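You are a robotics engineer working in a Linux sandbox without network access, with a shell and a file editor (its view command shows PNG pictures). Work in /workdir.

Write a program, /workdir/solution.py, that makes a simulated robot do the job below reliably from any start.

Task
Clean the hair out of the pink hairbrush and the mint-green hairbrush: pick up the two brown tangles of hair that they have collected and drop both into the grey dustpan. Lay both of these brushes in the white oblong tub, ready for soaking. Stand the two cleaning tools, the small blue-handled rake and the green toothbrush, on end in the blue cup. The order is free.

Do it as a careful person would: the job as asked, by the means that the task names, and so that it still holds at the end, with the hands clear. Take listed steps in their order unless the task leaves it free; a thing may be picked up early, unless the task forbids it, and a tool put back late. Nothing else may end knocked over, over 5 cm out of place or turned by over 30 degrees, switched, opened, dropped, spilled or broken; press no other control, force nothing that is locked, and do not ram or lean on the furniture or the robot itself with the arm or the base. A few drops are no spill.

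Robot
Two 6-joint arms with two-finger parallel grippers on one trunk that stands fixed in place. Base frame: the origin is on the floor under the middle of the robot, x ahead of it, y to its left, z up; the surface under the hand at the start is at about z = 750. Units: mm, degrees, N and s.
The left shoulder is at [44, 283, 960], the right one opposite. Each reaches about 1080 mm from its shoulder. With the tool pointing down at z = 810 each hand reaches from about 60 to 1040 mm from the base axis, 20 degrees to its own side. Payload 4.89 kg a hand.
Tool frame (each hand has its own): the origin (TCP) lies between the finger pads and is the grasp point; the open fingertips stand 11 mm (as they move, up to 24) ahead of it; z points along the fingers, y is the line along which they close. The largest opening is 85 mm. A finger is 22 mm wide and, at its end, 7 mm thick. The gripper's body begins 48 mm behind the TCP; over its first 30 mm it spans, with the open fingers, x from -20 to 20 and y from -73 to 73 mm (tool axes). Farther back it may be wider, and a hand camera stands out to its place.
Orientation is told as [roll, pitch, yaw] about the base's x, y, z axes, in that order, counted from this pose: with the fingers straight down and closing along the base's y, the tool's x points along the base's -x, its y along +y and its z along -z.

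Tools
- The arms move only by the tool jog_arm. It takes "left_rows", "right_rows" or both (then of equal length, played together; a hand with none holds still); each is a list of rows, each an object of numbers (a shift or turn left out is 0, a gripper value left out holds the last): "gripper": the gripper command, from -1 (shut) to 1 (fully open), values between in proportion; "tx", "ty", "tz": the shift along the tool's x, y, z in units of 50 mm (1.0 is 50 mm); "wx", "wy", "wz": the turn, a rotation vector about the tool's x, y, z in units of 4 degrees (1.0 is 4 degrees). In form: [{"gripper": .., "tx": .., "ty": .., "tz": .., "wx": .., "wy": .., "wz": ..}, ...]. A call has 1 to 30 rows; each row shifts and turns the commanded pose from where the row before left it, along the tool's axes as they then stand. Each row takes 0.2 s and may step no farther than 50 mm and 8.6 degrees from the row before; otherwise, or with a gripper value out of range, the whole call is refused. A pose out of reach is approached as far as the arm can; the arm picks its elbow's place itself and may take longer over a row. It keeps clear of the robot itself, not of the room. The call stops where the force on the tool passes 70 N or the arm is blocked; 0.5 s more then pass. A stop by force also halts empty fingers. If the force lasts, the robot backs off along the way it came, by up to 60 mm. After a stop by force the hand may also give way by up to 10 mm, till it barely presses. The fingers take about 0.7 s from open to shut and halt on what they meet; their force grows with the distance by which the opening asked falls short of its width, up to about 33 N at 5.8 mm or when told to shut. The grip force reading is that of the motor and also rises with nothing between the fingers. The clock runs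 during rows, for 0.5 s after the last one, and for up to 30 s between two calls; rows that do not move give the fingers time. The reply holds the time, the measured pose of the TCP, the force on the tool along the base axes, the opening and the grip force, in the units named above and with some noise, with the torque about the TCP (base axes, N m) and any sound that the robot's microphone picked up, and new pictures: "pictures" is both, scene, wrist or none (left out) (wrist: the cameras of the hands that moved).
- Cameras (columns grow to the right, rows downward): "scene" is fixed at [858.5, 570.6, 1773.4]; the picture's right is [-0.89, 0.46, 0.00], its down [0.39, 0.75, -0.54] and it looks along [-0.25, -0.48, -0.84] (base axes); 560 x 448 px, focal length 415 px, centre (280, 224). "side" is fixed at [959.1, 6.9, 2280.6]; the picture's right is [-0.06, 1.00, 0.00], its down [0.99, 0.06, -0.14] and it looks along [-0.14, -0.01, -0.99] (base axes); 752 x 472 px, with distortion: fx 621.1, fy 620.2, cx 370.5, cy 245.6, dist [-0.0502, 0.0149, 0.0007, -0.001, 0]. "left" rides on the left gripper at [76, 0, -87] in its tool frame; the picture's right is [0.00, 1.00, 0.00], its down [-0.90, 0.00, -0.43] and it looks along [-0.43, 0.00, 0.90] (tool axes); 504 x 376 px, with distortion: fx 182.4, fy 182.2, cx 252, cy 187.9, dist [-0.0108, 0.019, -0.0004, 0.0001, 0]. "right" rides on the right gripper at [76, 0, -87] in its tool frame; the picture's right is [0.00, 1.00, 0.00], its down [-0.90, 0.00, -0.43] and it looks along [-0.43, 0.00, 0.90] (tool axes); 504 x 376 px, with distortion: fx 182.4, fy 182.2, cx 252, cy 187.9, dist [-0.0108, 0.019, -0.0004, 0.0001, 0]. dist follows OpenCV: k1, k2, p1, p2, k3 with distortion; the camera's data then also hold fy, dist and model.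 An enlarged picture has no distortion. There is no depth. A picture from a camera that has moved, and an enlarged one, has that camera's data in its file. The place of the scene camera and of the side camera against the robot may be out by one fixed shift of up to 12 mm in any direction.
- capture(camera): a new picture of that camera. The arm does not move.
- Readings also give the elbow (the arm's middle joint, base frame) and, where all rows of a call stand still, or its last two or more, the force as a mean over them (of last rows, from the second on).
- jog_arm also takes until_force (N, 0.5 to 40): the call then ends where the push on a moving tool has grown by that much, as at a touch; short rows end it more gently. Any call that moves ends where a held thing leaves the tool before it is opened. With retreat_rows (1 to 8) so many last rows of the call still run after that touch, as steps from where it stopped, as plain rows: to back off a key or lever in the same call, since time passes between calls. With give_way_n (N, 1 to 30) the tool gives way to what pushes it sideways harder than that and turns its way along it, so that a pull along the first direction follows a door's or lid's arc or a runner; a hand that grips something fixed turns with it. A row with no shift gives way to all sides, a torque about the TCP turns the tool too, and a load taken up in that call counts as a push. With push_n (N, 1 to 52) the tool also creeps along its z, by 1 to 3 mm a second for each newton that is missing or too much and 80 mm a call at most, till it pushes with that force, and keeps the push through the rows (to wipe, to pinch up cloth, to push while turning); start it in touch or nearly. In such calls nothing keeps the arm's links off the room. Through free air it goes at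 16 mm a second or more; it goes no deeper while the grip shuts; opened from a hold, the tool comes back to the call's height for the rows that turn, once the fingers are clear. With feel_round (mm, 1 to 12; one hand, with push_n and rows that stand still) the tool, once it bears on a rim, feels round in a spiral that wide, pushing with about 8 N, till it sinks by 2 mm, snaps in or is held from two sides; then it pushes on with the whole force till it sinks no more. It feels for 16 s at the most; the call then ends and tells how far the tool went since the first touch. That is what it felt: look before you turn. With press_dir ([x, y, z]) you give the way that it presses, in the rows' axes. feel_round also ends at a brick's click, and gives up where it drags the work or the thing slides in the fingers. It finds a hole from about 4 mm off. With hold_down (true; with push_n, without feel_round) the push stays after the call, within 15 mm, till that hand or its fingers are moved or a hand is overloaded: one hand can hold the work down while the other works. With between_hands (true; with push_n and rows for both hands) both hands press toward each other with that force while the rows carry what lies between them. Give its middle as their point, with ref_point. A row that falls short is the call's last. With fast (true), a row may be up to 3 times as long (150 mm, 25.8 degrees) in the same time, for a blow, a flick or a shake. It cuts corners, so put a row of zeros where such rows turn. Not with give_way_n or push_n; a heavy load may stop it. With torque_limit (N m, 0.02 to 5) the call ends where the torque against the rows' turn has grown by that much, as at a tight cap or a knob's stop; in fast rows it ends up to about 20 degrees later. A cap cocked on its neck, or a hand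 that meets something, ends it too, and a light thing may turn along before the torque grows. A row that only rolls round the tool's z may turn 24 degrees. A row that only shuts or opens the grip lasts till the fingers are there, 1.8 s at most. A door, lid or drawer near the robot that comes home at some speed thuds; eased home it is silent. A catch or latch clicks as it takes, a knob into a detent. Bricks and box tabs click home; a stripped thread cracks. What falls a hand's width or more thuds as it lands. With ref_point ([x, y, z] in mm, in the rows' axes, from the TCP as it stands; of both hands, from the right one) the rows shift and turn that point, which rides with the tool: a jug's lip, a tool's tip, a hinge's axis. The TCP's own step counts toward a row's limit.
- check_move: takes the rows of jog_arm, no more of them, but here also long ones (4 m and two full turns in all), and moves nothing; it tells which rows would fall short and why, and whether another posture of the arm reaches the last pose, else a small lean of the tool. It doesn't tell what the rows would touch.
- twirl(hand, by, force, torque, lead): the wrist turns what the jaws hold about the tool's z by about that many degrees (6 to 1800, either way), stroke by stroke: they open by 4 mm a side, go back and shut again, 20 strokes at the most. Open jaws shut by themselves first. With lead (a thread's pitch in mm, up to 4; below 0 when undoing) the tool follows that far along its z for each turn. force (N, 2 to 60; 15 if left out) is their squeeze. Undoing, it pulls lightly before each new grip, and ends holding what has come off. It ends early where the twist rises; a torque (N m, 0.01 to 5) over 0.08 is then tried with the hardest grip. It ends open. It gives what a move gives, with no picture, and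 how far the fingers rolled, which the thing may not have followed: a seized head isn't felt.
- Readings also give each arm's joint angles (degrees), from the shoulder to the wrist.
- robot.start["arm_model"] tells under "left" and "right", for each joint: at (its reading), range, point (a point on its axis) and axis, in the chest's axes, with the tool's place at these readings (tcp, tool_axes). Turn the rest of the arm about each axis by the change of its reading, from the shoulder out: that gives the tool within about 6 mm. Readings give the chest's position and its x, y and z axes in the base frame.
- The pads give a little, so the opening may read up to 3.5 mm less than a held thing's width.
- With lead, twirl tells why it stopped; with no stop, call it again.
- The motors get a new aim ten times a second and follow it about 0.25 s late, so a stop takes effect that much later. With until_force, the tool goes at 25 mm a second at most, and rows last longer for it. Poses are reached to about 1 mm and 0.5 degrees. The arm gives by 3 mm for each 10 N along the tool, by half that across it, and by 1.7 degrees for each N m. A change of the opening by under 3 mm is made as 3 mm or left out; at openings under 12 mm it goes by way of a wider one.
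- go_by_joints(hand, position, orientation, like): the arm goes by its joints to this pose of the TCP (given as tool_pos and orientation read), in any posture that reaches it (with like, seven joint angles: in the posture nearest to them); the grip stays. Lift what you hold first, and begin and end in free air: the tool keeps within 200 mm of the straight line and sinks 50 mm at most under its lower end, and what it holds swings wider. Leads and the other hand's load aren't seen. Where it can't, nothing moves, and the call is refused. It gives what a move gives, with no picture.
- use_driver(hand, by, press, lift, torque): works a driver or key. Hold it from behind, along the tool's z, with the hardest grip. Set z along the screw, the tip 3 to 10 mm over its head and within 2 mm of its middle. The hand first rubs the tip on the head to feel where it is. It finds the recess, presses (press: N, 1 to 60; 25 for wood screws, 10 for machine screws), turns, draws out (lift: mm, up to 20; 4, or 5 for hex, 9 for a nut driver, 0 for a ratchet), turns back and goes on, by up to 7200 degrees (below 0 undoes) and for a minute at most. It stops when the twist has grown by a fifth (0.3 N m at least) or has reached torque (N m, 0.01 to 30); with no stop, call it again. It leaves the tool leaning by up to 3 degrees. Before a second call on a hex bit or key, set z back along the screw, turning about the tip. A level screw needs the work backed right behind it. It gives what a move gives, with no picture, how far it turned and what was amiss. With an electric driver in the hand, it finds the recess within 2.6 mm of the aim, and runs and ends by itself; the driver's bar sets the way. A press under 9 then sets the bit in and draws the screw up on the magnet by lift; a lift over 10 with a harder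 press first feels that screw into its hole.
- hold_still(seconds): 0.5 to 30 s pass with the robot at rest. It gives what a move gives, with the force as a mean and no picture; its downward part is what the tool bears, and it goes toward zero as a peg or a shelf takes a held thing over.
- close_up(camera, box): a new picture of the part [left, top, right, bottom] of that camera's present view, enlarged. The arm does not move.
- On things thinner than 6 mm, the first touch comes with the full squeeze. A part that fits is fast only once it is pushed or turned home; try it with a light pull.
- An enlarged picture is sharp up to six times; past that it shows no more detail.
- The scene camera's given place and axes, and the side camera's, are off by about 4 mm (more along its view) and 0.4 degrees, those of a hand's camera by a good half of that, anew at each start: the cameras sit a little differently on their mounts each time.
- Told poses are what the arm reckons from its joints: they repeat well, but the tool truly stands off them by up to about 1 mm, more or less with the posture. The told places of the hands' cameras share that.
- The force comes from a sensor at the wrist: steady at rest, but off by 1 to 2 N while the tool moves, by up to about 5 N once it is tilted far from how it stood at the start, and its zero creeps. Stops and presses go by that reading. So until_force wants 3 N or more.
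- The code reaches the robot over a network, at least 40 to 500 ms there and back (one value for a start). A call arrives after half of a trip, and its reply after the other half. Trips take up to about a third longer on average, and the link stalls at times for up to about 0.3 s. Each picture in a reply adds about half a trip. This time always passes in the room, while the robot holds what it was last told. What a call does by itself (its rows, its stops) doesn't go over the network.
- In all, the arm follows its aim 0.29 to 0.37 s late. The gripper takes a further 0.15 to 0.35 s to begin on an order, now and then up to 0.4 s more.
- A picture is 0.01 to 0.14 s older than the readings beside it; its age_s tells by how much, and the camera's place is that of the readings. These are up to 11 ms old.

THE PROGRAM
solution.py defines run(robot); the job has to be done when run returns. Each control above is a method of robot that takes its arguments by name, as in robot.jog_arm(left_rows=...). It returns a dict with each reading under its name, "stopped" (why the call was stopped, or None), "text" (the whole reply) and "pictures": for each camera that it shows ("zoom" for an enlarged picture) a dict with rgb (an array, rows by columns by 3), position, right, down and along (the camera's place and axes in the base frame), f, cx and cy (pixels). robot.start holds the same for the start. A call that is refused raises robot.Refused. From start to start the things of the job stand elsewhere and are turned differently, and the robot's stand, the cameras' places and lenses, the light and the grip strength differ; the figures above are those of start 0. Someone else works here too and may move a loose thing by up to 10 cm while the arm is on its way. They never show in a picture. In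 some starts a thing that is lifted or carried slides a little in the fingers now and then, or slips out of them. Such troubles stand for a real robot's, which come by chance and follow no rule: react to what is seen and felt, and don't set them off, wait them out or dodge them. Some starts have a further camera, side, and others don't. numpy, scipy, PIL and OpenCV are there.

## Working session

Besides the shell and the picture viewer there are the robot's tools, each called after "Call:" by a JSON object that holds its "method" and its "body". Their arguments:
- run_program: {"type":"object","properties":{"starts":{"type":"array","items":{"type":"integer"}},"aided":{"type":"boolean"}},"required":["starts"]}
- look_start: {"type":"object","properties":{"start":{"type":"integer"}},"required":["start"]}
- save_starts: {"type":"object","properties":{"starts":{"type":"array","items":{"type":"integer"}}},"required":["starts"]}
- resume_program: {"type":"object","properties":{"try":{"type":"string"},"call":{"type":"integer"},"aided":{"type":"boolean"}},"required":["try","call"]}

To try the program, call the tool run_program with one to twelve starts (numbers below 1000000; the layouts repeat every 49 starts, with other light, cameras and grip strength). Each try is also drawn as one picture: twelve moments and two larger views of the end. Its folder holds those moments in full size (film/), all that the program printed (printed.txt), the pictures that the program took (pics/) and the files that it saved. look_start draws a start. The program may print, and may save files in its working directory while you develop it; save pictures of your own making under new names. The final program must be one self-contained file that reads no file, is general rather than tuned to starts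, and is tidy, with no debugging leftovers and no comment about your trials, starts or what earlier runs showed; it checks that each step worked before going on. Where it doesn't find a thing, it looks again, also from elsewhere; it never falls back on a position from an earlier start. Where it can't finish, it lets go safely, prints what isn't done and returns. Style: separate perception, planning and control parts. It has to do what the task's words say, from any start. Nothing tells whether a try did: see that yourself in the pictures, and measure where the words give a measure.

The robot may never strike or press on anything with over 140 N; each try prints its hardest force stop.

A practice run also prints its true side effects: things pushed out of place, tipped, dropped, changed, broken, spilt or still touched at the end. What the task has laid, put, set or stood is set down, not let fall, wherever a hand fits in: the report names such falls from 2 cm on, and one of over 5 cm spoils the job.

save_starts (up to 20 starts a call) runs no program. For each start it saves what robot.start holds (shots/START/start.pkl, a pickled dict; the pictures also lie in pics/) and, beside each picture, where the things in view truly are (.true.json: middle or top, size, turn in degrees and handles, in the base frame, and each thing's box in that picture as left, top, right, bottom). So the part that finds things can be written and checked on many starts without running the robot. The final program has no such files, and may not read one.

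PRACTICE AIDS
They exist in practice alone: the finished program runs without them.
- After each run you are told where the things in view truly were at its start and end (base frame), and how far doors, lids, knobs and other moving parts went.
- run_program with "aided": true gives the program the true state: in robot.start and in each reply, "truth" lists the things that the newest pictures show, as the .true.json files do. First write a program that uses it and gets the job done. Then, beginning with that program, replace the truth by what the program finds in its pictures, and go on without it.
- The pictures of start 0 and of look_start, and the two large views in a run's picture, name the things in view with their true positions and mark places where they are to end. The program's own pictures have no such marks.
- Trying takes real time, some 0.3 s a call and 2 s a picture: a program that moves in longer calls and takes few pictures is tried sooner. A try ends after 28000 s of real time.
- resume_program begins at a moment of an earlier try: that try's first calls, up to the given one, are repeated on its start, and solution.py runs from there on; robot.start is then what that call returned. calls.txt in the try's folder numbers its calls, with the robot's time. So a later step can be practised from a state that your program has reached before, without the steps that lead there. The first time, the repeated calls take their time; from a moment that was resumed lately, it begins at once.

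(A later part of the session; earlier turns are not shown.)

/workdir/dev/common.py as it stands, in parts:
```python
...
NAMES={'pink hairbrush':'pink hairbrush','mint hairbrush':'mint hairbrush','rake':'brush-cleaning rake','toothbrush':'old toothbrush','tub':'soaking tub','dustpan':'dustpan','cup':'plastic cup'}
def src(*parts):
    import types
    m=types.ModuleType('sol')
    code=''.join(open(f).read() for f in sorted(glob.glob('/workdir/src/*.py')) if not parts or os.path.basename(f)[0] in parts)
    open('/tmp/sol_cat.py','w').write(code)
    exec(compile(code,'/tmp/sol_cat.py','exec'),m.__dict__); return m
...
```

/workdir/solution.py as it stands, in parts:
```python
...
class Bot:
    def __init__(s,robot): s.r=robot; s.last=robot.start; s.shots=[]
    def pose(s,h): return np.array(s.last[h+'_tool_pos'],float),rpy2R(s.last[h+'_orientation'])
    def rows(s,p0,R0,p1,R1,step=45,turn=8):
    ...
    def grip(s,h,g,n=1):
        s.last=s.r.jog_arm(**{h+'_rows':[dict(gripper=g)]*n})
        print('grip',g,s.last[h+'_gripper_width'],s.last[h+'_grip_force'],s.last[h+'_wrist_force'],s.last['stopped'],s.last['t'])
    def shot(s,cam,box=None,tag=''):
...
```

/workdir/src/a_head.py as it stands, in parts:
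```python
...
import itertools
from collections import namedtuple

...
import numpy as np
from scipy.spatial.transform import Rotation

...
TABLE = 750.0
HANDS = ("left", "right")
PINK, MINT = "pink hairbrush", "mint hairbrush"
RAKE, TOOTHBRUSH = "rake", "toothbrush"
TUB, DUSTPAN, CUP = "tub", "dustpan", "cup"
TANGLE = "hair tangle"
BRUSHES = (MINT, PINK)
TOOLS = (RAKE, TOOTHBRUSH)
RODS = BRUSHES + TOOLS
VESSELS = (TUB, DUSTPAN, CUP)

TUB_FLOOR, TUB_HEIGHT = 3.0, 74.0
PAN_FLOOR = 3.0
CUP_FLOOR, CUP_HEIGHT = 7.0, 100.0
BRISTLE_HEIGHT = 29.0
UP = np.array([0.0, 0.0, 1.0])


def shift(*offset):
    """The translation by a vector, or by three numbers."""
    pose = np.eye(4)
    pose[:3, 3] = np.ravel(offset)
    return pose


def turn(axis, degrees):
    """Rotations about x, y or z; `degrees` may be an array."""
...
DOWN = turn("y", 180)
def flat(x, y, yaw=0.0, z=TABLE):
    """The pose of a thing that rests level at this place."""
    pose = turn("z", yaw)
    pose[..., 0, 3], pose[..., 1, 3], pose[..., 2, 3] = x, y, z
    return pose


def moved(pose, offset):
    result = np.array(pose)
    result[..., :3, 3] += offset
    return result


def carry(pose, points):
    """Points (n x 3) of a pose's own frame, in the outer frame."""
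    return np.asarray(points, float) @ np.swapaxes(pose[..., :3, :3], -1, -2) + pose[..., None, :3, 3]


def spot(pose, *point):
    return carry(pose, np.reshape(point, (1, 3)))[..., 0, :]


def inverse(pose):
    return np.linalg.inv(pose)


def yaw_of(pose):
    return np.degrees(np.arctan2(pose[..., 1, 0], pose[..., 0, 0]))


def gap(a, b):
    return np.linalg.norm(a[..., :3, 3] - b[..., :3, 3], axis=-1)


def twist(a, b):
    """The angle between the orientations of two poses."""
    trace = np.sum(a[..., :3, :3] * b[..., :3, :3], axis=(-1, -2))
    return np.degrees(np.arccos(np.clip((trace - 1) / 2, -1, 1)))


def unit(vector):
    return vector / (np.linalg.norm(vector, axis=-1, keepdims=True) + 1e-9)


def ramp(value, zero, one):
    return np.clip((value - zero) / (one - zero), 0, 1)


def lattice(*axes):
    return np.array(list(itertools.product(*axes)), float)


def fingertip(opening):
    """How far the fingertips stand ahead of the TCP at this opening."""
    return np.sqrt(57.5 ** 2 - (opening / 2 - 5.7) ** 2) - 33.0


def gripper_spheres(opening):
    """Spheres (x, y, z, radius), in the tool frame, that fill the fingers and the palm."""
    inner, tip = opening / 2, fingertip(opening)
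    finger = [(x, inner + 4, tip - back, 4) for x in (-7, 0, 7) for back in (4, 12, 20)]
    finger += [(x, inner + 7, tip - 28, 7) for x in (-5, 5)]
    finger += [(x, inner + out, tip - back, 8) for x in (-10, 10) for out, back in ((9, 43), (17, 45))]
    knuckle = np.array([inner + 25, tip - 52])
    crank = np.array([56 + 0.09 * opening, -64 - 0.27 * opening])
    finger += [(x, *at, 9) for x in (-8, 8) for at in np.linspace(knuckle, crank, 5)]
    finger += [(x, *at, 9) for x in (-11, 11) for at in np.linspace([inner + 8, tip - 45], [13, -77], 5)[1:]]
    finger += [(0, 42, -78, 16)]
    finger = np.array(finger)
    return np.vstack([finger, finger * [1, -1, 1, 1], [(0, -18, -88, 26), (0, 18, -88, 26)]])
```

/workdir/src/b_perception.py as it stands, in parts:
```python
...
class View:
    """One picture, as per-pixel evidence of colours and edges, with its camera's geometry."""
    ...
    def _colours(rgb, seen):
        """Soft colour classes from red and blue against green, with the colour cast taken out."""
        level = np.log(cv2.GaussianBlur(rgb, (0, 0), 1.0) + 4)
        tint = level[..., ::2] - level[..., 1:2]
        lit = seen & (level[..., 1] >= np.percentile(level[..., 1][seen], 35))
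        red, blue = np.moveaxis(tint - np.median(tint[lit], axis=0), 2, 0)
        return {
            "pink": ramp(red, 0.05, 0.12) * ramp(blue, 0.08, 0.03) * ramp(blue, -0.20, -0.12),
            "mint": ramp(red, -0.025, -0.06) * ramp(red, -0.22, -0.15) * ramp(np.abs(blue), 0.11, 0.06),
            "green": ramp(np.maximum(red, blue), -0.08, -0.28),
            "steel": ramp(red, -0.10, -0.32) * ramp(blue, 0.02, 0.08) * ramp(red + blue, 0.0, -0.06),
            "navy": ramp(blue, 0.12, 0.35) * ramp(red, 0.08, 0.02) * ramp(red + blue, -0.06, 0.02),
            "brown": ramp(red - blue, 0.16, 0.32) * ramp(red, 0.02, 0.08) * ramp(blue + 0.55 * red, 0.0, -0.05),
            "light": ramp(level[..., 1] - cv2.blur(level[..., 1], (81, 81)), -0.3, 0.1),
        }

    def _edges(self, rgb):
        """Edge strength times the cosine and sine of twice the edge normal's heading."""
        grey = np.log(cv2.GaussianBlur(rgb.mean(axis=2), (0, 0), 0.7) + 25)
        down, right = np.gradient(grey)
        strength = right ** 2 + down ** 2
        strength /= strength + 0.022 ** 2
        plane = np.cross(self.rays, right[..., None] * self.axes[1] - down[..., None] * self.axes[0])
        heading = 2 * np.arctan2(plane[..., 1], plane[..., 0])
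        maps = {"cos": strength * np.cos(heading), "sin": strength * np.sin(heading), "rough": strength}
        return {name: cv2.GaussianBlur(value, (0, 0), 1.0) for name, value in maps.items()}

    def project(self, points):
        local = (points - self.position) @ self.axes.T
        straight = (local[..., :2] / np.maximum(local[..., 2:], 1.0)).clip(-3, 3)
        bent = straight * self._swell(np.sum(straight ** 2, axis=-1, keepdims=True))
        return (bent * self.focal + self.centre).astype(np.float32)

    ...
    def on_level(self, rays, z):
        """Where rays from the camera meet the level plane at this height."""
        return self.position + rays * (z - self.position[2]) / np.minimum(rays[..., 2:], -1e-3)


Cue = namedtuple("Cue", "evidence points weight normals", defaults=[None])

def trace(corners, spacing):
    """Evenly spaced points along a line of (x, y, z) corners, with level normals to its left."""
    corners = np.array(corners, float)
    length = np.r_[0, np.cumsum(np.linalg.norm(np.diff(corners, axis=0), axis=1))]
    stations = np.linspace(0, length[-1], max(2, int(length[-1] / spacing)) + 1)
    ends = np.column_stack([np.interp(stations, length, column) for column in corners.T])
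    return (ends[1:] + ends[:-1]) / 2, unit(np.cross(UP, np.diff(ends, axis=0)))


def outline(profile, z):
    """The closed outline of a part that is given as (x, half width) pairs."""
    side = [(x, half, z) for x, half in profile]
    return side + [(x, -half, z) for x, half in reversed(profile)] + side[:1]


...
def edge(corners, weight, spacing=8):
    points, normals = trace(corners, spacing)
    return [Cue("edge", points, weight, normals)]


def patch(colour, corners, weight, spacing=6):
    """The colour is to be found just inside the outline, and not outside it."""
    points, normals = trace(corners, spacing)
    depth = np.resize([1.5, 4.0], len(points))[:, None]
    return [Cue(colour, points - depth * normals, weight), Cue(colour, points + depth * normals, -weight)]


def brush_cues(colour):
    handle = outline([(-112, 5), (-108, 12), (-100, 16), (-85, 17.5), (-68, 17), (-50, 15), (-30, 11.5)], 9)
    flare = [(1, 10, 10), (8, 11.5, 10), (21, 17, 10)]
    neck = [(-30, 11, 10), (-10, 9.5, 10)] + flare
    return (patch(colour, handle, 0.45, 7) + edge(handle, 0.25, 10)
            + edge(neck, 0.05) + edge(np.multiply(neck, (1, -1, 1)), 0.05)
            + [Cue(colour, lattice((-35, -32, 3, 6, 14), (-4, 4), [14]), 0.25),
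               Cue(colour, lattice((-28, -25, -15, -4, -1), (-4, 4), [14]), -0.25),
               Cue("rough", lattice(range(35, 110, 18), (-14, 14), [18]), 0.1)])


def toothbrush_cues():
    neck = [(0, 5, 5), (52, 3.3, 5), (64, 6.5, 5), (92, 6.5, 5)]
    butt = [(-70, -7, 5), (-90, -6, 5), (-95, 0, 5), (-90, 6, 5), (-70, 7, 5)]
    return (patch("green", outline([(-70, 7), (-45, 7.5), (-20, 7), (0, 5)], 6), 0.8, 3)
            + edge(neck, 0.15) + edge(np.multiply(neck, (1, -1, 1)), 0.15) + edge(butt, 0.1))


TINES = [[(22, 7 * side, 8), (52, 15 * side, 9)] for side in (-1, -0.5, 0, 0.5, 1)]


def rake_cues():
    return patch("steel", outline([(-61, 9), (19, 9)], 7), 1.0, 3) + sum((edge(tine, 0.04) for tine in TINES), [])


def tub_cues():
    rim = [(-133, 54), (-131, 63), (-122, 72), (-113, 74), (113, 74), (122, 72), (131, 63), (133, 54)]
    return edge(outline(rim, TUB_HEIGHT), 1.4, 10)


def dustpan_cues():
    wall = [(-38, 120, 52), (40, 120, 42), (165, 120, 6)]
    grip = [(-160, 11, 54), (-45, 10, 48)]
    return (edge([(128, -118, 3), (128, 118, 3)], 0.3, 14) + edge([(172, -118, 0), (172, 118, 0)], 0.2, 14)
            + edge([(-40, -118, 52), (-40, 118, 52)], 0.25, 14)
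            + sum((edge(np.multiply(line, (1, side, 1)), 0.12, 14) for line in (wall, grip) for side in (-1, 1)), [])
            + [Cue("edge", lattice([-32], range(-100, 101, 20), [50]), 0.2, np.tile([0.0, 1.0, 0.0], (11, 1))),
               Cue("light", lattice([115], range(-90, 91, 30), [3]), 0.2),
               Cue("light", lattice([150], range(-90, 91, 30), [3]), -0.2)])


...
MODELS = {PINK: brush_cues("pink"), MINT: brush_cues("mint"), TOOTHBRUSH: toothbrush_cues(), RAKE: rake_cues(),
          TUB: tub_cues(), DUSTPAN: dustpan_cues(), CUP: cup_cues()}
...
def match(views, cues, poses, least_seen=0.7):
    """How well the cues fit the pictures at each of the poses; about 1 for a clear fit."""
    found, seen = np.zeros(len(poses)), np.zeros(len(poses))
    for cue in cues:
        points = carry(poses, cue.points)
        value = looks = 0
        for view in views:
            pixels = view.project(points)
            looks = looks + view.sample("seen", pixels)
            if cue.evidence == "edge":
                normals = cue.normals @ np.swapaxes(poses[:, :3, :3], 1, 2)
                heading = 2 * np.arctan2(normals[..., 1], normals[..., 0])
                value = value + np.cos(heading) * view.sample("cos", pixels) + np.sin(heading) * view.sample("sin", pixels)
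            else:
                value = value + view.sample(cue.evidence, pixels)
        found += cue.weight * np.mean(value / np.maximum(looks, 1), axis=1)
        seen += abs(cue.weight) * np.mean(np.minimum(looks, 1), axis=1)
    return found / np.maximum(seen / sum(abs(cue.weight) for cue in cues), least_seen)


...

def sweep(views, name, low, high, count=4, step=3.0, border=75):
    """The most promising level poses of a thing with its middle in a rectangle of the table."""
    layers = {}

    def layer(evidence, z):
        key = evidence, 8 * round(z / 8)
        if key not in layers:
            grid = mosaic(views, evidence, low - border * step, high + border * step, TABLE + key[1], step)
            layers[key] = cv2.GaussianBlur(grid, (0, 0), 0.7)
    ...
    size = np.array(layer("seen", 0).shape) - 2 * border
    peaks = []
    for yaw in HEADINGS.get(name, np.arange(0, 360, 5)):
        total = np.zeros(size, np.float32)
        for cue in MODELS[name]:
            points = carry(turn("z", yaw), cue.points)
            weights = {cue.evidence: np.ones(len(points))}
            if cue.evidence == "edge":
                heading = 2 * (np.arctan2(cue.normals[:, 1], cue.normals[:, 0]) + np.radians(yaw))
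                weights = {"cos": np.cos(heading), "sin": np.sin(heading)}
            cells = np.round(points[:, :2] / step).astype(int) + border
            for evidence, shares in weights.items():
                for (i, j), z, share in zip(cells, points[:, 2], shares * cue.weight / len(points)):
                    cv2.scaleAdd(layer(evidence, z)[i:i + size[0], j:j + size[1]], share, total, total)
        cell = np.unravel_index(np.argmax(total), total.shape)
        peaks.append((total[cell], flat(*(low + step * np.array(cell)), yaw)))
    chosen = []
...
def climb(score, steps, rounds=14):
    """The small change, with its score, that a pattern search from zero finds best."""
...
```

View /workdir/viz/a.png

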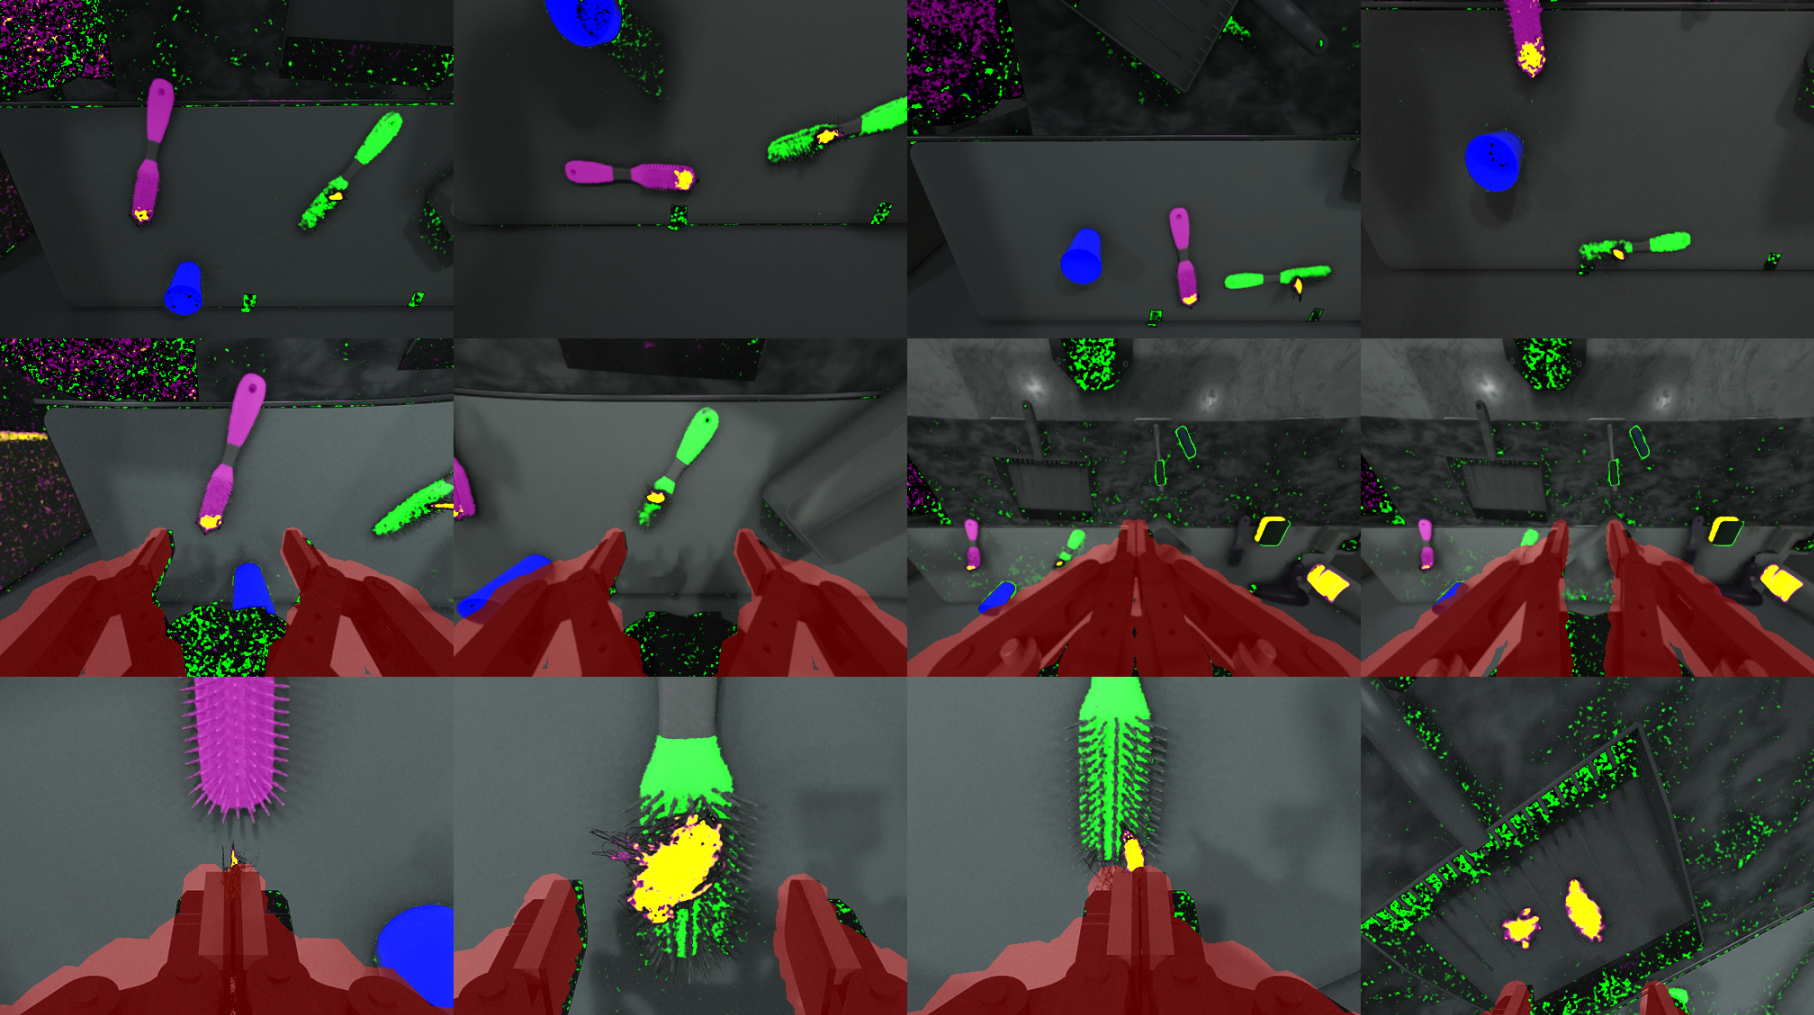

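```bash
cd /workdir/src && python3 - <<'E'
s=open('a_head.py').read()
s=s.replace("[(0, -18, -88, 26), (0, 18, -88, 26)]","[(0, -18, -88, 28), (0, 18, -88, 28)]")
s=s.replace('''UP = np.array([0.0, 0.0, 1.0])
''','''UP = np.array([0.0, 0.0, 1.0])

# A thing's own frame has its origin on the table under its middle, and x along it:
# toward a brush's head, the dustpan's lip, and the end that a tool is to stand on.
# A rod is gripped at x = grip, where it is `width` wide and its axis is `height` up.
Rod = namedtuple("Rod", "half_length grip width height")
ROD = {PINK: Rod(112, -10, 19, 11), MINT: Rod(112, -10, 19, 11),
       RAKE: Rod(61, -49, 18, 6), TOOTHBRUSH: Rod(95, -20, 9, 5)}
''')
open('a_head.py','w').write(s)
s=open('b_perception.py').read()
a=s.index("        level = np.log(cv2.GaussianBlur(rgb"); b=s.index("    def _edges")
s=s[:a]+'''        smooth = cv2.GaussianBlur(rgb, (0, 0), 1.0)
        lit = smooth[seen & (smooth[..., 1] >= np.percentile(smooth[..., 1][seen], 35))] + 1
        level = np.log(smooth / np.median(lit / lit[:, 1:2], axis=0) + 4)
        red, blue = level[..., 0] - level[..., 1], level[..., 2] - level[..., 1]
        pale = ramp(smooth[..., 1] / np.median(lit[:, 1]), 0.25, 0.45)
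        return {
            "pink": ramp(red, 0.05, 0.12) * ramp(blue, 0.08, 0.03) * ramp(blue, -0.20, -0.12) * pale,
            "mint": ramp(red, -0.025, -0.06) * ramp(red, -0.22, -0.15) * ramp(np.abs(blue), 0.11, 0.06) * pale,
            "green": ramp(np.maximum(red, blue), -0.08, -0.28),
            "steel": ramp(red, -0.10, -0.32) * ramp(blue, 0.02, 0.08) * ramp(red + blue, 0.0, -0.06),
            "navy": ramp(blue, 0.12, 0.35) * ramp(red, 0.08, 0.02) * ramp(red + blue, -0.06, 0.02),
            "brown": (ramp(red - blue, 0.14, 0.30) * ramp(blue + 0.55 * red, 0.0, -0.05)
                      * ramp(blue + 2.5 * red, -0.05, 0.03)),
            "light": ramp(level[..., 1] - cv2.blur(level[..., 1], (81, 81)), -0.3, 0.1),
        }

'''+s[b:]
s=s.replace('"evidence points weight normals"','"evidence points weight tangents"')
s=s.replace('''with level normals to its left."""''','''with its direction at each."""''').replace("unit(np.cross(UP, np.diff(ends, axis=0)))","unit(np.diff(ends, axis=0))")
s=s.replace('''    points, normals = trace(corners, spacing)
    return [Cue("edge", points, weight, normals)]''','''    points, tangents = trace(corners, spacing)
    return [Cue("edge", points, weight, tangents)]


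def edge_pair(corners, weight, spacing=8):
    return edge(corners, weight, spacing) + edge(np.multiply(corners, (1, -1, 1)), weight, spacing)''')
s=s.replace('''    points, normals = trace(corners, spacing)
    depth = np.resize([1.5, 4.0], len(points))[:, None]
    return [Cue(colour, points - depth * normals, weight), Cue(colour, points + depth * normals, -weight)]''','''    points, tangents = trace(corners, spacing)
    outward = np.resize([1.5, 4.0], len(points))[:, None] * np.cross(UP, tangents)
    return [Cue(colour, points - outward, weight), Cue(colour, points + outward, -weight)]''')
s=s.replace('''edge(handle, 0.25, 10)
            + edge(neck, 0.05) + edge(np.multiply(neck, (1, -1, 1)), 0.05)
''','''edge(handle, 0.25, 10) + edge_pair(neck, 0.05)
''')
a=s.index("def toothbrush_cues"); b=s.index("def tub_cues")
s=s[:a]+'''def toothbrush_cues():
    handle = outline([(0, 5), (20, 7), (45, 7.5), (70, 7)], 6)
    neck = [(0, 5, 5), (-52, 3.3, 5), (-64, 6.5, 5), (-92, 6.5, 5)]
    butt = [(70, 7, 5), (90, 6, 5), (95, 0, 5), (90, -6, 5), (70, -7, 5)]
    return patch("green", handle, 0.7, 3) + edge_pair(neck, 0.15) + edge(butt, 0.1)


def rake_cues():
    tines = [edge([(22, 7 * side, 8), (52, 15 * side, 9)], 0.04) for side in (-1, -0.5, 0, 0.5, 1)]
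    return sum(tines, patch("steel", outline([(-61, 9), (19, 9)], 7), 1.0, 3))


'''+s[b:]
s=s.replace('''            + sum((edge(np.multiply(line, (1, side, 1)), 0.12, 14) for line in (wall, grip) for side in (-1, 1)), [])
''','''            + edge_pair(wall, 0.12, 14) + edge_pair(grip, 0.12, 14)
''')
s=s.replace('''                normals = cue.normals @ np.swapaxes(poses[:, :3, :3], 1, 2)
''','''                normals = np.cross(points - view.position, cue.tangents @ np.swapaxes(poses[:, :3, :3], 1, 2))
''')
s=s.replace('''heading = 2 * (np.arctan2(cue.normals[:, 1], cue.normals[:, 0]) + np.radians(yaw))''','''heading = 2 * (np.arctan2(cue.tangents[:, 1], cue.tangents[:, 0]) + np.radians(yaw + 90))''')
s=s.replace("step=3.0, border=75","step=4.0, border=55")
s+='''
def locate_counter(views):
    """The counter's frame: its origin is on the seam of the two tops, x points at the wall."""
    across = range(-300, 501, 40)
    cues = [Cue("light", lattice([15, 25], across, [0]), 0.5), Cue("light", lattice([-25, -35], across, [0]), -0.5)]
    for x, weight in ((0, 0.4), (COUNTER_BACK, 0.3), (COUNTER_FRONT, 0.2)):
        cues += edge([(x, -300, 0), (x, 500, 0)], weight, 25)
    poses = flat(*lattice(range(350, 950, 2), [0], range(-10, 11)).T)
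    scores = match(views, cues, poses)
    return poses[np.argmax(scores)], scores.max()


def fit_in_hand(view, name, tool, held):
    """A rod's pose in the tool frame, allowing for a slide or a swing between the pads, and its score."""
    pivot = shift(spot(held, ROD[name].grip, 0, ROD[name].height))

    def slid(changes):
        offsets = changes[:, :1] * held[:3, 0] + changes[:, 1:2] * held[:3, 2]
        return moved(pivot @ turn("y", changes[:, 2]) @ inverse(pivot) @ held, offsets)

    def score(changes):
        doubt = np.abs(changes) @ (0.001, 0.003, 0.002)
        return match([view], MODELS[name], tool @ slid(changes), least_seen=0.4) - doubt

    change, best = climb(score, (4.0, 2.0, 4.0))
    return slid(change[None])[0], best


def brown_blobs(view):
    """The mean ray and the area on the table (mm^2) of each patch of hair in a picture."""
    brown = view.maps["brown"]
    depth = (view.position[2] - TABLE - 20) / np.maximum(-view.rays[..., 2], 1e-3)
    area = brown * depth ** 2 / np.prod(view.focal) / np.linalg.norm(view.rays, axis=2)
    spread = 3.0 * view.focal[0] / (view.position[2] - TABLE)
    count, labels = cv2.connectedComponents((cv2.GaussianBlur(brown, (0, 0), spread) > 0.25).astype(np.uint8))
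    blobs = []
    for label in range(1, count):
        inside = labels == label
        size = area[inside].sum()
        if 90 < size < 2600:
            blobs.append((np.average(view.rays[inside], axis=0, weights=area[inside]), size))
    return blobs


def standing_pose(view, name, cup):
    """The pose of a tool that leans in the cup, or None where its handle is not seen there."""
    rim = spot(cup, 0, 0, CUP_HEIGHT)
    over_cup = np.linalg.norm(np.cross(unit(view.rays), rim - view.position), axis=2) < 52
    colour = view.maps["steel" if name == RAKE else "green"] * over_cup
    colour[colour < 0.5] = 0
    if colour.sum() * ((rim - view.position) @ view.axes[2]) ** 2 / np.prod(view.focal) < 70:
        return None
    sight = unit(np.tensordot(colour, view.rays, 2))
    rod = ROD[name]
    poses = (cup @ turn("z", np.arange(0, 360, 15)) @ shift(-17, 0, CUP_FLOOR) @ turn("y", 116)
             @ shift(-rod.half_length, 0, -rod.height))
    handle = carry(poses, lattice(range(-60, 19, 4) if name == RAKE else range(0, 70, 4), [0], [rod.height]))
    through = np.linalg.norm(view.on_level(handle - view.position, rim[2]) - rim, axis=2) < 35
    shown = (through | (handle[..., 2] > rim[2]))[..., None]
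    return poses[np.argmax(unit(np.sum((handle - view.position) * shown, axis=1)) @ sight)]


Tangle = namedtuple("Tangle", "point support")


class Scene:
    """Where everything is believed to be."""

    LEAST_SCORE = {PINK: 0.4, MINT: 0.38, RAKE: 0.4, TOOTHBRUSH: 0.5, TUB: 0.6, DUSTPAN: 0.62, CUP: 0.7}

    def __init__(self):
        self.counter = None
        self.poses = {}
        self.standing = {}
        self.tangles = []

    def survey(self, views):
        """Find everything anew in pictures that cover the counter."""
        counter, score = locate_counter(views)
        if score > 0.4:
            self.counter = counter
        self.poses = {}
        for name in VESSELS + RODS:
            self.find(views, name)
        self.tangles = []
        if self.counter is not None:
            self.find_tangles(views)

    def find(self, views, name, near=None):
        """Update one thing from pictures; tell whether it was seen."""
        pose, score = locate(views, name, near)
        if score < self.LEAST_SCORE[name] or name in TOOLS and self._seen_in_cup(views, name, pose):
            return False
        self.poses[name] = pose
        self.standing.pop(name, None)
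        return True

    def _seen_in_cup(self, views, name, pose):
        """Whether what looks like a lying tool is seen by way of the cup's mouth."""
        if CUP not in self.poses:
            return False
        view = max(views, key=lambda each: match([each], MODELS[name], pose[None])[0])
        sight = unit(spot(pose, MODELS[name][0].points.mean(axis=0)) - view.position)
        return np.linalg.norm(np.cross(sight, spot(self.poses[CUP], 0, 0, CUP_HEIGHT) - view.position)) < 50

    def find_tangles(self, views, near=None, radius=160.0):
        """Update the tangles, all of them or those round a point; return the ones seen."""
        def in_range(tangle):
            return near is None or np.linalg.norm(tangle.point[:2] - near[:2]) < radius

        sightings = [(unit(ray)[2], self._tangle_on(view, ray)) for view in views for ray, _ in brown_blobs(view)]
        found = []
        for _, tangle in sorted(sightings, key=lambda sighting: sighting[0]):
            if (in_range(tangle) and self.on_counter(tangle.point, -60)
                    and all(np.linalg.norm(tangle.point - other.point) > 40 for other in found)):
                found.append(tangle)
        self.tangles = [tangle for tangle in self.tangles if not in_range(tangle)] + found
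        return found

    def _tangle_on(self, view, ray):
        """The tangle seen along a ray, put on the highest thing that the ray meets."""
        supports = ((MINT, 44, (5, 120), 32), (PINK, 32, (15, 120), 26),
                    (TUB, 10, (-125, 125), 65), (DUSTPAN, 10, (-40, 172), 120))
        for name, height, (back, front), half_width in supports:
            if name in self.poses:
                point = view.on_level(ray, self.poses[name][2, 3] + height)
                x, y, _ = spot(inverse(self.poses[name]), point)
                if back < x < front and abs(y) < half_width:
                    return Tangle(point, name)
        return Tangle(view.on_level(ray, TABLE + 7), None)

    def on_counter(self, points, margin):
        local = (points - self.counter[:3, 3]) @ self.counter[:3, :3]
        return ((local[..., 0] > COUNTER_FRONT + margin) & (local[..., 0] < COUNTER_BACK - margin)
                & (np.abs(local[..., 1]) < 580 - margin))

    def within(self, vessel, points):
        """Whether all the points lie over the floor of the tub or of the dustpan."""
        if vessel not in self.poses:
            return False
        middle, half = {TUB: ((0, 0), (132, 73)), DUSTPAN: ((42, 0), (84, 122))}[vessel]
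        return bool(np.all(np.abs(carry(inverse(self.poses[vessel]), points)[:, :2] - middle) < half))

    def loose_tangles(self):
        return [tangle for tangle in self.tangles if not self.within(DUSTPAN, [tangle.point])]

    def is_home(self, name):
        if name in TOOLS:
            return name in self.standing
        return name in self.poses and self.within(TUB, carry(self.poses[name], [(-108, 0, 0), (108, 0, 0)]))

'''
open('b_perception.py','w').write(s)
s=open('a_head.py').read()
s=s.replace("TUB_FLOOR, TUB_HEIGHT","COUNTER_FRONT, COUNTER_BACK = -328.0, 395.0\nTUB_FLOOR, TUB_HEIGHT")
open('a_head.py','w').write(s)
E
cat > c_planning.py <<'E'

# =============================================================================
# Planning
# =============================================================================

Posture = namedtuple("Posture", "tool elbow wrist knuckle sideways strain")


class Arm:
    """Closed-form kinematics, elbow up. A state is the TCP's x, y, z and the wrist's pitch, roll and spin."""

    def __init__(self, model, chest):
        points, sideways = np.array(model["point"]), np.array(model["axis"][1])
        self.base = points[0] + chest
        self.upper = np.linalg.norm(np.cross(points[3] - points[1], sideways))
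        self.fore = np.linalg.norm(np.cross(points[4] - points[3], sideways))
        self.link = np.linalg.norm(points[6] - points[5])
        self.hand = np.linalg.norm(model["tcp"] - points[6])
        self.offset = (points[5] - points[0]) @ sideways
        self.ranges = np.array(model["range"]) + (4, -4)

    def bearing(self, points, offset=0.0):
        x, y = np.moveaxis(points[..., :2] - self.base[:2], -1, 0)
        return np.degrees(np.arctan2(y, x) - np.arcsin(np.clip(offset / np.hypot(x, y), -1, 1)))

    def state_of(self, tools):
        heading = self.bearing(tools[..., :3, 3] - self.hand * tools[..., :3, 2], self.offset)
        wrist = turn("z", -heading) @ tools @ DOWN
        angles = [np.arctan2(wrist[..., 0, 2], wrist[..., 2, 2]), np.arcsin(-wrist[..., 1, 2].clip(-1, 1)),
                  np.arctan2(wrist[..., 1, 0], wrist[..., 1, 1])]
        return np.concatenate([tools[..., :3, 3], np.degrees(np.stack(angles, axis=-1))], axis=-1)

    def posture(self, states, least_bend=12.0):
        """The tool's pose and the arm's joints for each state; the strain is infinite out of reach."""
        point, (pitch, roll, spin) = states[..., :3], np.moveaxis(states[..., 3:], -1, 0)
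        heading = turn("z", self.bearing(point, self.offset + self.hand * np.sin(np.radians(roll))))
        link = heading @ turn("y", pitch)
        tool = moved(link @ turn("x", roll) @ turn("z", spin) @ DOWN, point)
        knuckle = point - self.hand * tool[..., :3, 2]
        ahead, sideways = heading[..., :3, 0], heading[..., :3, 1] * self.offset
        wrist = knuckle - self.link * link[..., :3, 0] - sideways
        out, rise = np.sum((wrist - self.base) * ahead, axis=-1), wrist[..., 2] - self.base[2]
        cosine = (out ** 2 + rise ** 2 - self.upper ** 2 - self.fore ** 2) / (2 * self.upper * self.fore)
        bend = np.arccos(cosine.clip(-1, 1))
        lean = np.arctan2(out, rise) - np.arctan2(self.fore * np.sin(bend), self.upper + self.fore * np.cos(bend))
        elbow = self.base + self.upper * (np.sin(lean)[..., None] * ahead + np.cos(lean)[..., None] * UP)
        lean, bend = np.degrees(lean), np.degrees(bend)
        allowed = (bend > least_bend) & (bend < 150) & (np.abs(roll) < 72) & (out > 120)
        for joint, angle in ((1, lean), (4, lean + bend - pitch), (6, spin)):
            allowed &= (angle > self.ranges[joint, 0]) & (angle < self.ranges[joint, 1])
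        strain = 12 * ramp(bend, 40, 12) + np.abs(spin) / 25 + np.abs(roll) / 15
        return Posture(tool, elbow, wrist, knuckle, sideways, np.where(allowed, strain, np.inf))

    def link_spheres(self, posture):
        """Centres and radii of spheres that fill the arm from the shoulder to the last joint."""
        _, elbow, wrist, knuckle, sideways, _ = posture
        links = ((self.base + sideways, elbow + sideways, 8, 58), (elbow, wrist, 10, 44),
                 (wrist - 0.1 * sideways, wrist + sideways, 5, 42), (wrist + sideways, knuckle, 4, 48))
        centres = np.concatenate([np.linspace(a, b, count, axis=-2) for a, b, count, _ in links], axis=-2)
        return centres, np.concatenate([np.full(count, radius) for _, _, count, radius in links])


# The gripper's base, the wrist, the camera and the connector, as spheres in the tool frame.
HAND_BODY = np.array([(0, 0, z, 42) for z in range(-112, -270, -30)] + [(50, 0, -100, 12), (-52, 0, -140, 30)]
                     + [(x, y, z, 14) for x in (74, 92) for y in (-9, 9) for z in (-92, -110)], float)

# Each thing as boxes in its own frame: (x from, x to, y from, y to, top).
BRUSH_BOXES = [(-112, -40, -17, 17, 20), (-40, 10, -12, 12, 20), (10, 112, -24, 24, BRISTLE_HEIGHT)]
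BOXES = {
    PINK: BRUSH_BOXES, MINT: BRUSH_BOXES,
    RAKE: [(-61, 19, -9, 9, 12), (19, 61, -19, 19, 14)],
    TOOTHBRUSH: [(-95, -60, -7, 7, 17), (-60, 95, -7, 7, 11)],
    CUP: [(-37, 37, -20, 20, CUP_HEIGHT), (-20, 20, -37, 37, CUP_HEIGHT), (-29, 29, -29, 29, CUP_HEIGHT)],
    TUB: [(-135, 135, 70, 76, TUB_HEIGHT), (-135, 135, -76, -70, TUB_HEIGHT),
          (129, 135, -76, 76, TUB_HEIGHT), (-135, -129, -76, 76, TUB_HEIGHT),
          (-130, 130, 65, 72, 35), (-130, 130, -72, -65, 35), (124, 130, -72, 72, 35), (-130, -124, -72, 72, 35)],
    DUSTPAN: [(-171, -40, -13, 13, 64), (-43, -26, -123, 123, 55), (-43, 60, 117, 123, 55),
              (-43, 60, -123, -117, 55), (60, 150, 117, 123, 36), (60, 150, -123, -117, 36)],
}
FOOTPRINTS = {TUB: [(-135, 135, -76, 76, TUB_HEIGHT)], DUSTPAN: [(-43, 172, -123, 123, 55)]}
ROBOT_BOXES = [(-150, 170, -560, 560, 60), (-80, 60, -50, 50, 1200)]
PARKED = {"left": moved(DOWN, (400, 640, 1170)), "right": moved(DOWN, (400, -640, 1170))}
PARKED_BOXES = {"left": [(-50, 480, 480, 850, 750)], "right": [(-50, 480, -850, -480, 750)]}
SURVEY_POSES = {hand: [moved(turn("y", pitch) @ DOWN, (x, y, 1223)) for x, pitch in ((470, 1), (760, -14))]
                for hand, y in (("left", 300), ("right", -230))}
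TANGLE_OPENING = 54.0


def boxes_at(pose, boxes):
    """Boxes as pairs of the frame at their middle and their half sizes."""
    return [(pose @ shift((x0 + x1) / 2, (y0 + y1) / 2, top / 2), np.array([x1 - x0, y1 - y0, top]) / 2)
            for x0, x1, y0, y1, top in boxes]


def skin(name):
    """Points spread over a rod's underside and top."""
    return np.vstack([lattice(np.linspace(x0, x1, int((x1 - x0) / 10) + 2), (y0, 0, y1), (2, top))
                      for x0, x1, y0, y1, top in BOXES[name]])


def distance_to(boxes, centres, radii=0.0, enough=40.0):
    """For each row of spheres, its least distance to the boxes, up to `enough`."""
    radii = np.broadcast_to(radii, centres.shape[:-1])
    least = np.full(radii.shape, enough)
    for pose, half in boxes:
        extent = np.abs(pose[:3, :3]) @ half + enough
        near = np.abs(centres[..., 0] - pose[0, 3]) - radii < extent[0]
        near &= np.abs(centres[..., 1] - pose[1, 3]) - radii < extent[1]
        if near.any():
            beyond = np.abs((centres[near] - pose[:3, 3]) @ pose[:3, :3]) - half
            distance = np.linalg.norm(np.maximum(beyond, 0), axis=1) + np.minimum(beyond.max(axis=1), 0)
            least[near] = np.minimum(least[near], distance - radii[near])
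    return least.min(axis=-1)


def tips_at(orientations, points, opening):
    """Tool poses whose shut fingers reach down to the points, and no corner of the open ones lower."""
    lean_x, lean_y = orientations[..., 2, 0], orientations[..., 2, 1]
    corner = -np.sign(lean_x) * 11 * ramp(np.abs(lean_x), 0.1, 0.7)
    tools = moved(orientations, points - fingertip(10) * orientations[..., :3, 2]
                  - corner[..., None] * orientations[..., :3, 0] * (1, 1, 0))
    return moved(tools, (11 * np.abs(lean_x) + (opening / 2 + 7) * np.abs(lean_y))[..., None] * UP)


def approach(tools, rise, back):
    """For each tool pose the way to it: a pose to look from, one close above it, and itself."""
    jaw = tools[..., :3, 1]
    above = moved(tools, rise * unit(UP - jaw * jaw[..., 2:]))
    return np.stack([moved(above, back * unit(UP - 2 * tools[..., :3, 2])), above, tools], axis=-3)


def grasp_opening(name):
    return ROD[name].width + 22


def release_opening(name):
    return ROD[name].width + (13 if name in BRUSHES else 26)


def rod_grasps(name, for_cup):
    """Tool poses in a rod's own frame, with their costs."""
    if for_cup:
        pitch, roll, spin = lattice((-28, -35, -45), (0, -5, 5), [180]).T
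    else:
        pitch, roll, spin = lattice(range(-40, 41, 10), (0, -5, 5, -10, 10), (0, 180)).T
    orientations = turn("x", roll) @ turn("y", pitch) @ turn("z", spin) @ DOWN
    grasps = tips_at(orientations, np.array([ROD[name].grip, 0, 1.2]), grasp_opening(name))
    deep_enough = (grasp_opening(name) / 2 + 7) * np.sin(np.radians(np.abs(roll))) < ROD[name].height / 2
    return grasps[deep_enough], (0.4 * np.abs(pitch) + 1.5 * np.abs(roll))[deep_enough]


Way = namedtuple("Way", "hand look above touch cost")
Goal = namedtuple("Goal", "vessel poses costs rise back")


class Planner:
    """Chooses hands, grasps, releases and paths that are in reach and keep clear of the scene."""

    def __init__(self, start, scene):
        self.arms = {hand: Arm(start["arm_model"][hand], start["chest position"]) for hand in HANDS}
        self.scene = scene

    # ---- collisions

    def obstacles(self, hand, without=()):
        scene = self.scene
        boxes = boxes_at(flat(0, 0), ROBOT_BOXES + PARKED_BOXES[other_hand(hand)])
        if scene.counter is not None:
            boxes += boxes_at(scene.counter, [(COUNTER_BACK, COUNTER_BACK + 400, -2000, 2000, 2000)])
        for name, pose in scene.poses.items():
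            if name not in without:
                boxes += boxes_at(pose, BOXES[name])
        if CUP in scene.poses and CUP not in without:
            for name in scene.standing:
                reach, top = (50, 122) if name == RAKE else (85, 190)
                boxes += boxes_at(scene.poses[CUP], [(-reach, reach, -reach, reach, top)])
        if TANGLE not in without:
            for (x, y, z), _ in scene.tangles:
                boxes += boxes_at(flat(x, y), [(-16, 16, -16, 16, 1.5 * (z - TABLE))])
        return boxes

    def clearance(self, hand, posture, opening, boxes, load=None):
        """The room to spare round the arm, the hand and its load (points in the tool frame)."""
        fingers = gripper_spheres(opening)
        centres, radii = self.arms[hand].link_spheres(posture)
        centres = np.concatenate([centres, carry(posture.tool, HAND_BODY[:, :3])], axis=-2)
        radii = np.concatenate([radii + 10, HAND_BODY[:, 3] + 8])
        room = np.minimum(distance_to(boxes, centres, radii), np.min(centres[..., 2] - radii, axis=-1) - TABLE - 12)
        room = np.minimum(room, distance_to(boxes, carry(posture.tool, fingers[:, :3]), fingers[:, 3] + 3))
        return room if load is None else np.minimum(room, distance_to(boxes, carry(posture.tool, load)))

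    def _strain(self, hand, ways):
        arm = self.arms[hand]
        states = arm.state_of(ways)
        unbroken = np.ptp(states[..., 5], axis=-1) < 90
        return np.where(unbroken, arm.posture(states).strain.max(axis=-1), np.inf)

    def _crowding(self, hand, ways, opening, boxes, load=None):
        arm = self.arms[hand]
        states = arm.state_of(ways)
        states = np.concatenate(list(np.linspace(states[:, :-1], states[:, 1:], 3, endpoint=False)) + [states[:, -1:]], 1)
        room = self.clearance(hand, arm.posture(states), opening, boxes, load).min(axis=-1)
        return np.where(room > 0, 12 * ramp(room, 8, 0), np.inf)

    def _best(self, hands, ways, costs, opening, without, load=None):
        """The cheapest of the ways that one of the hands can go, or None."""
        best = None
        for hand in hands:
            totals = costs + self._strain(hand, ways)
            order = np.argsort(totals)[:np.isfinite(totals).sum()]
            boxes = self.obstacles(hand, without)
            for first in range(0, len(order), 24):
                batch = order[first:first + 24]
                if best and totals[batch[0]] >= best.cost - 4:
                    break
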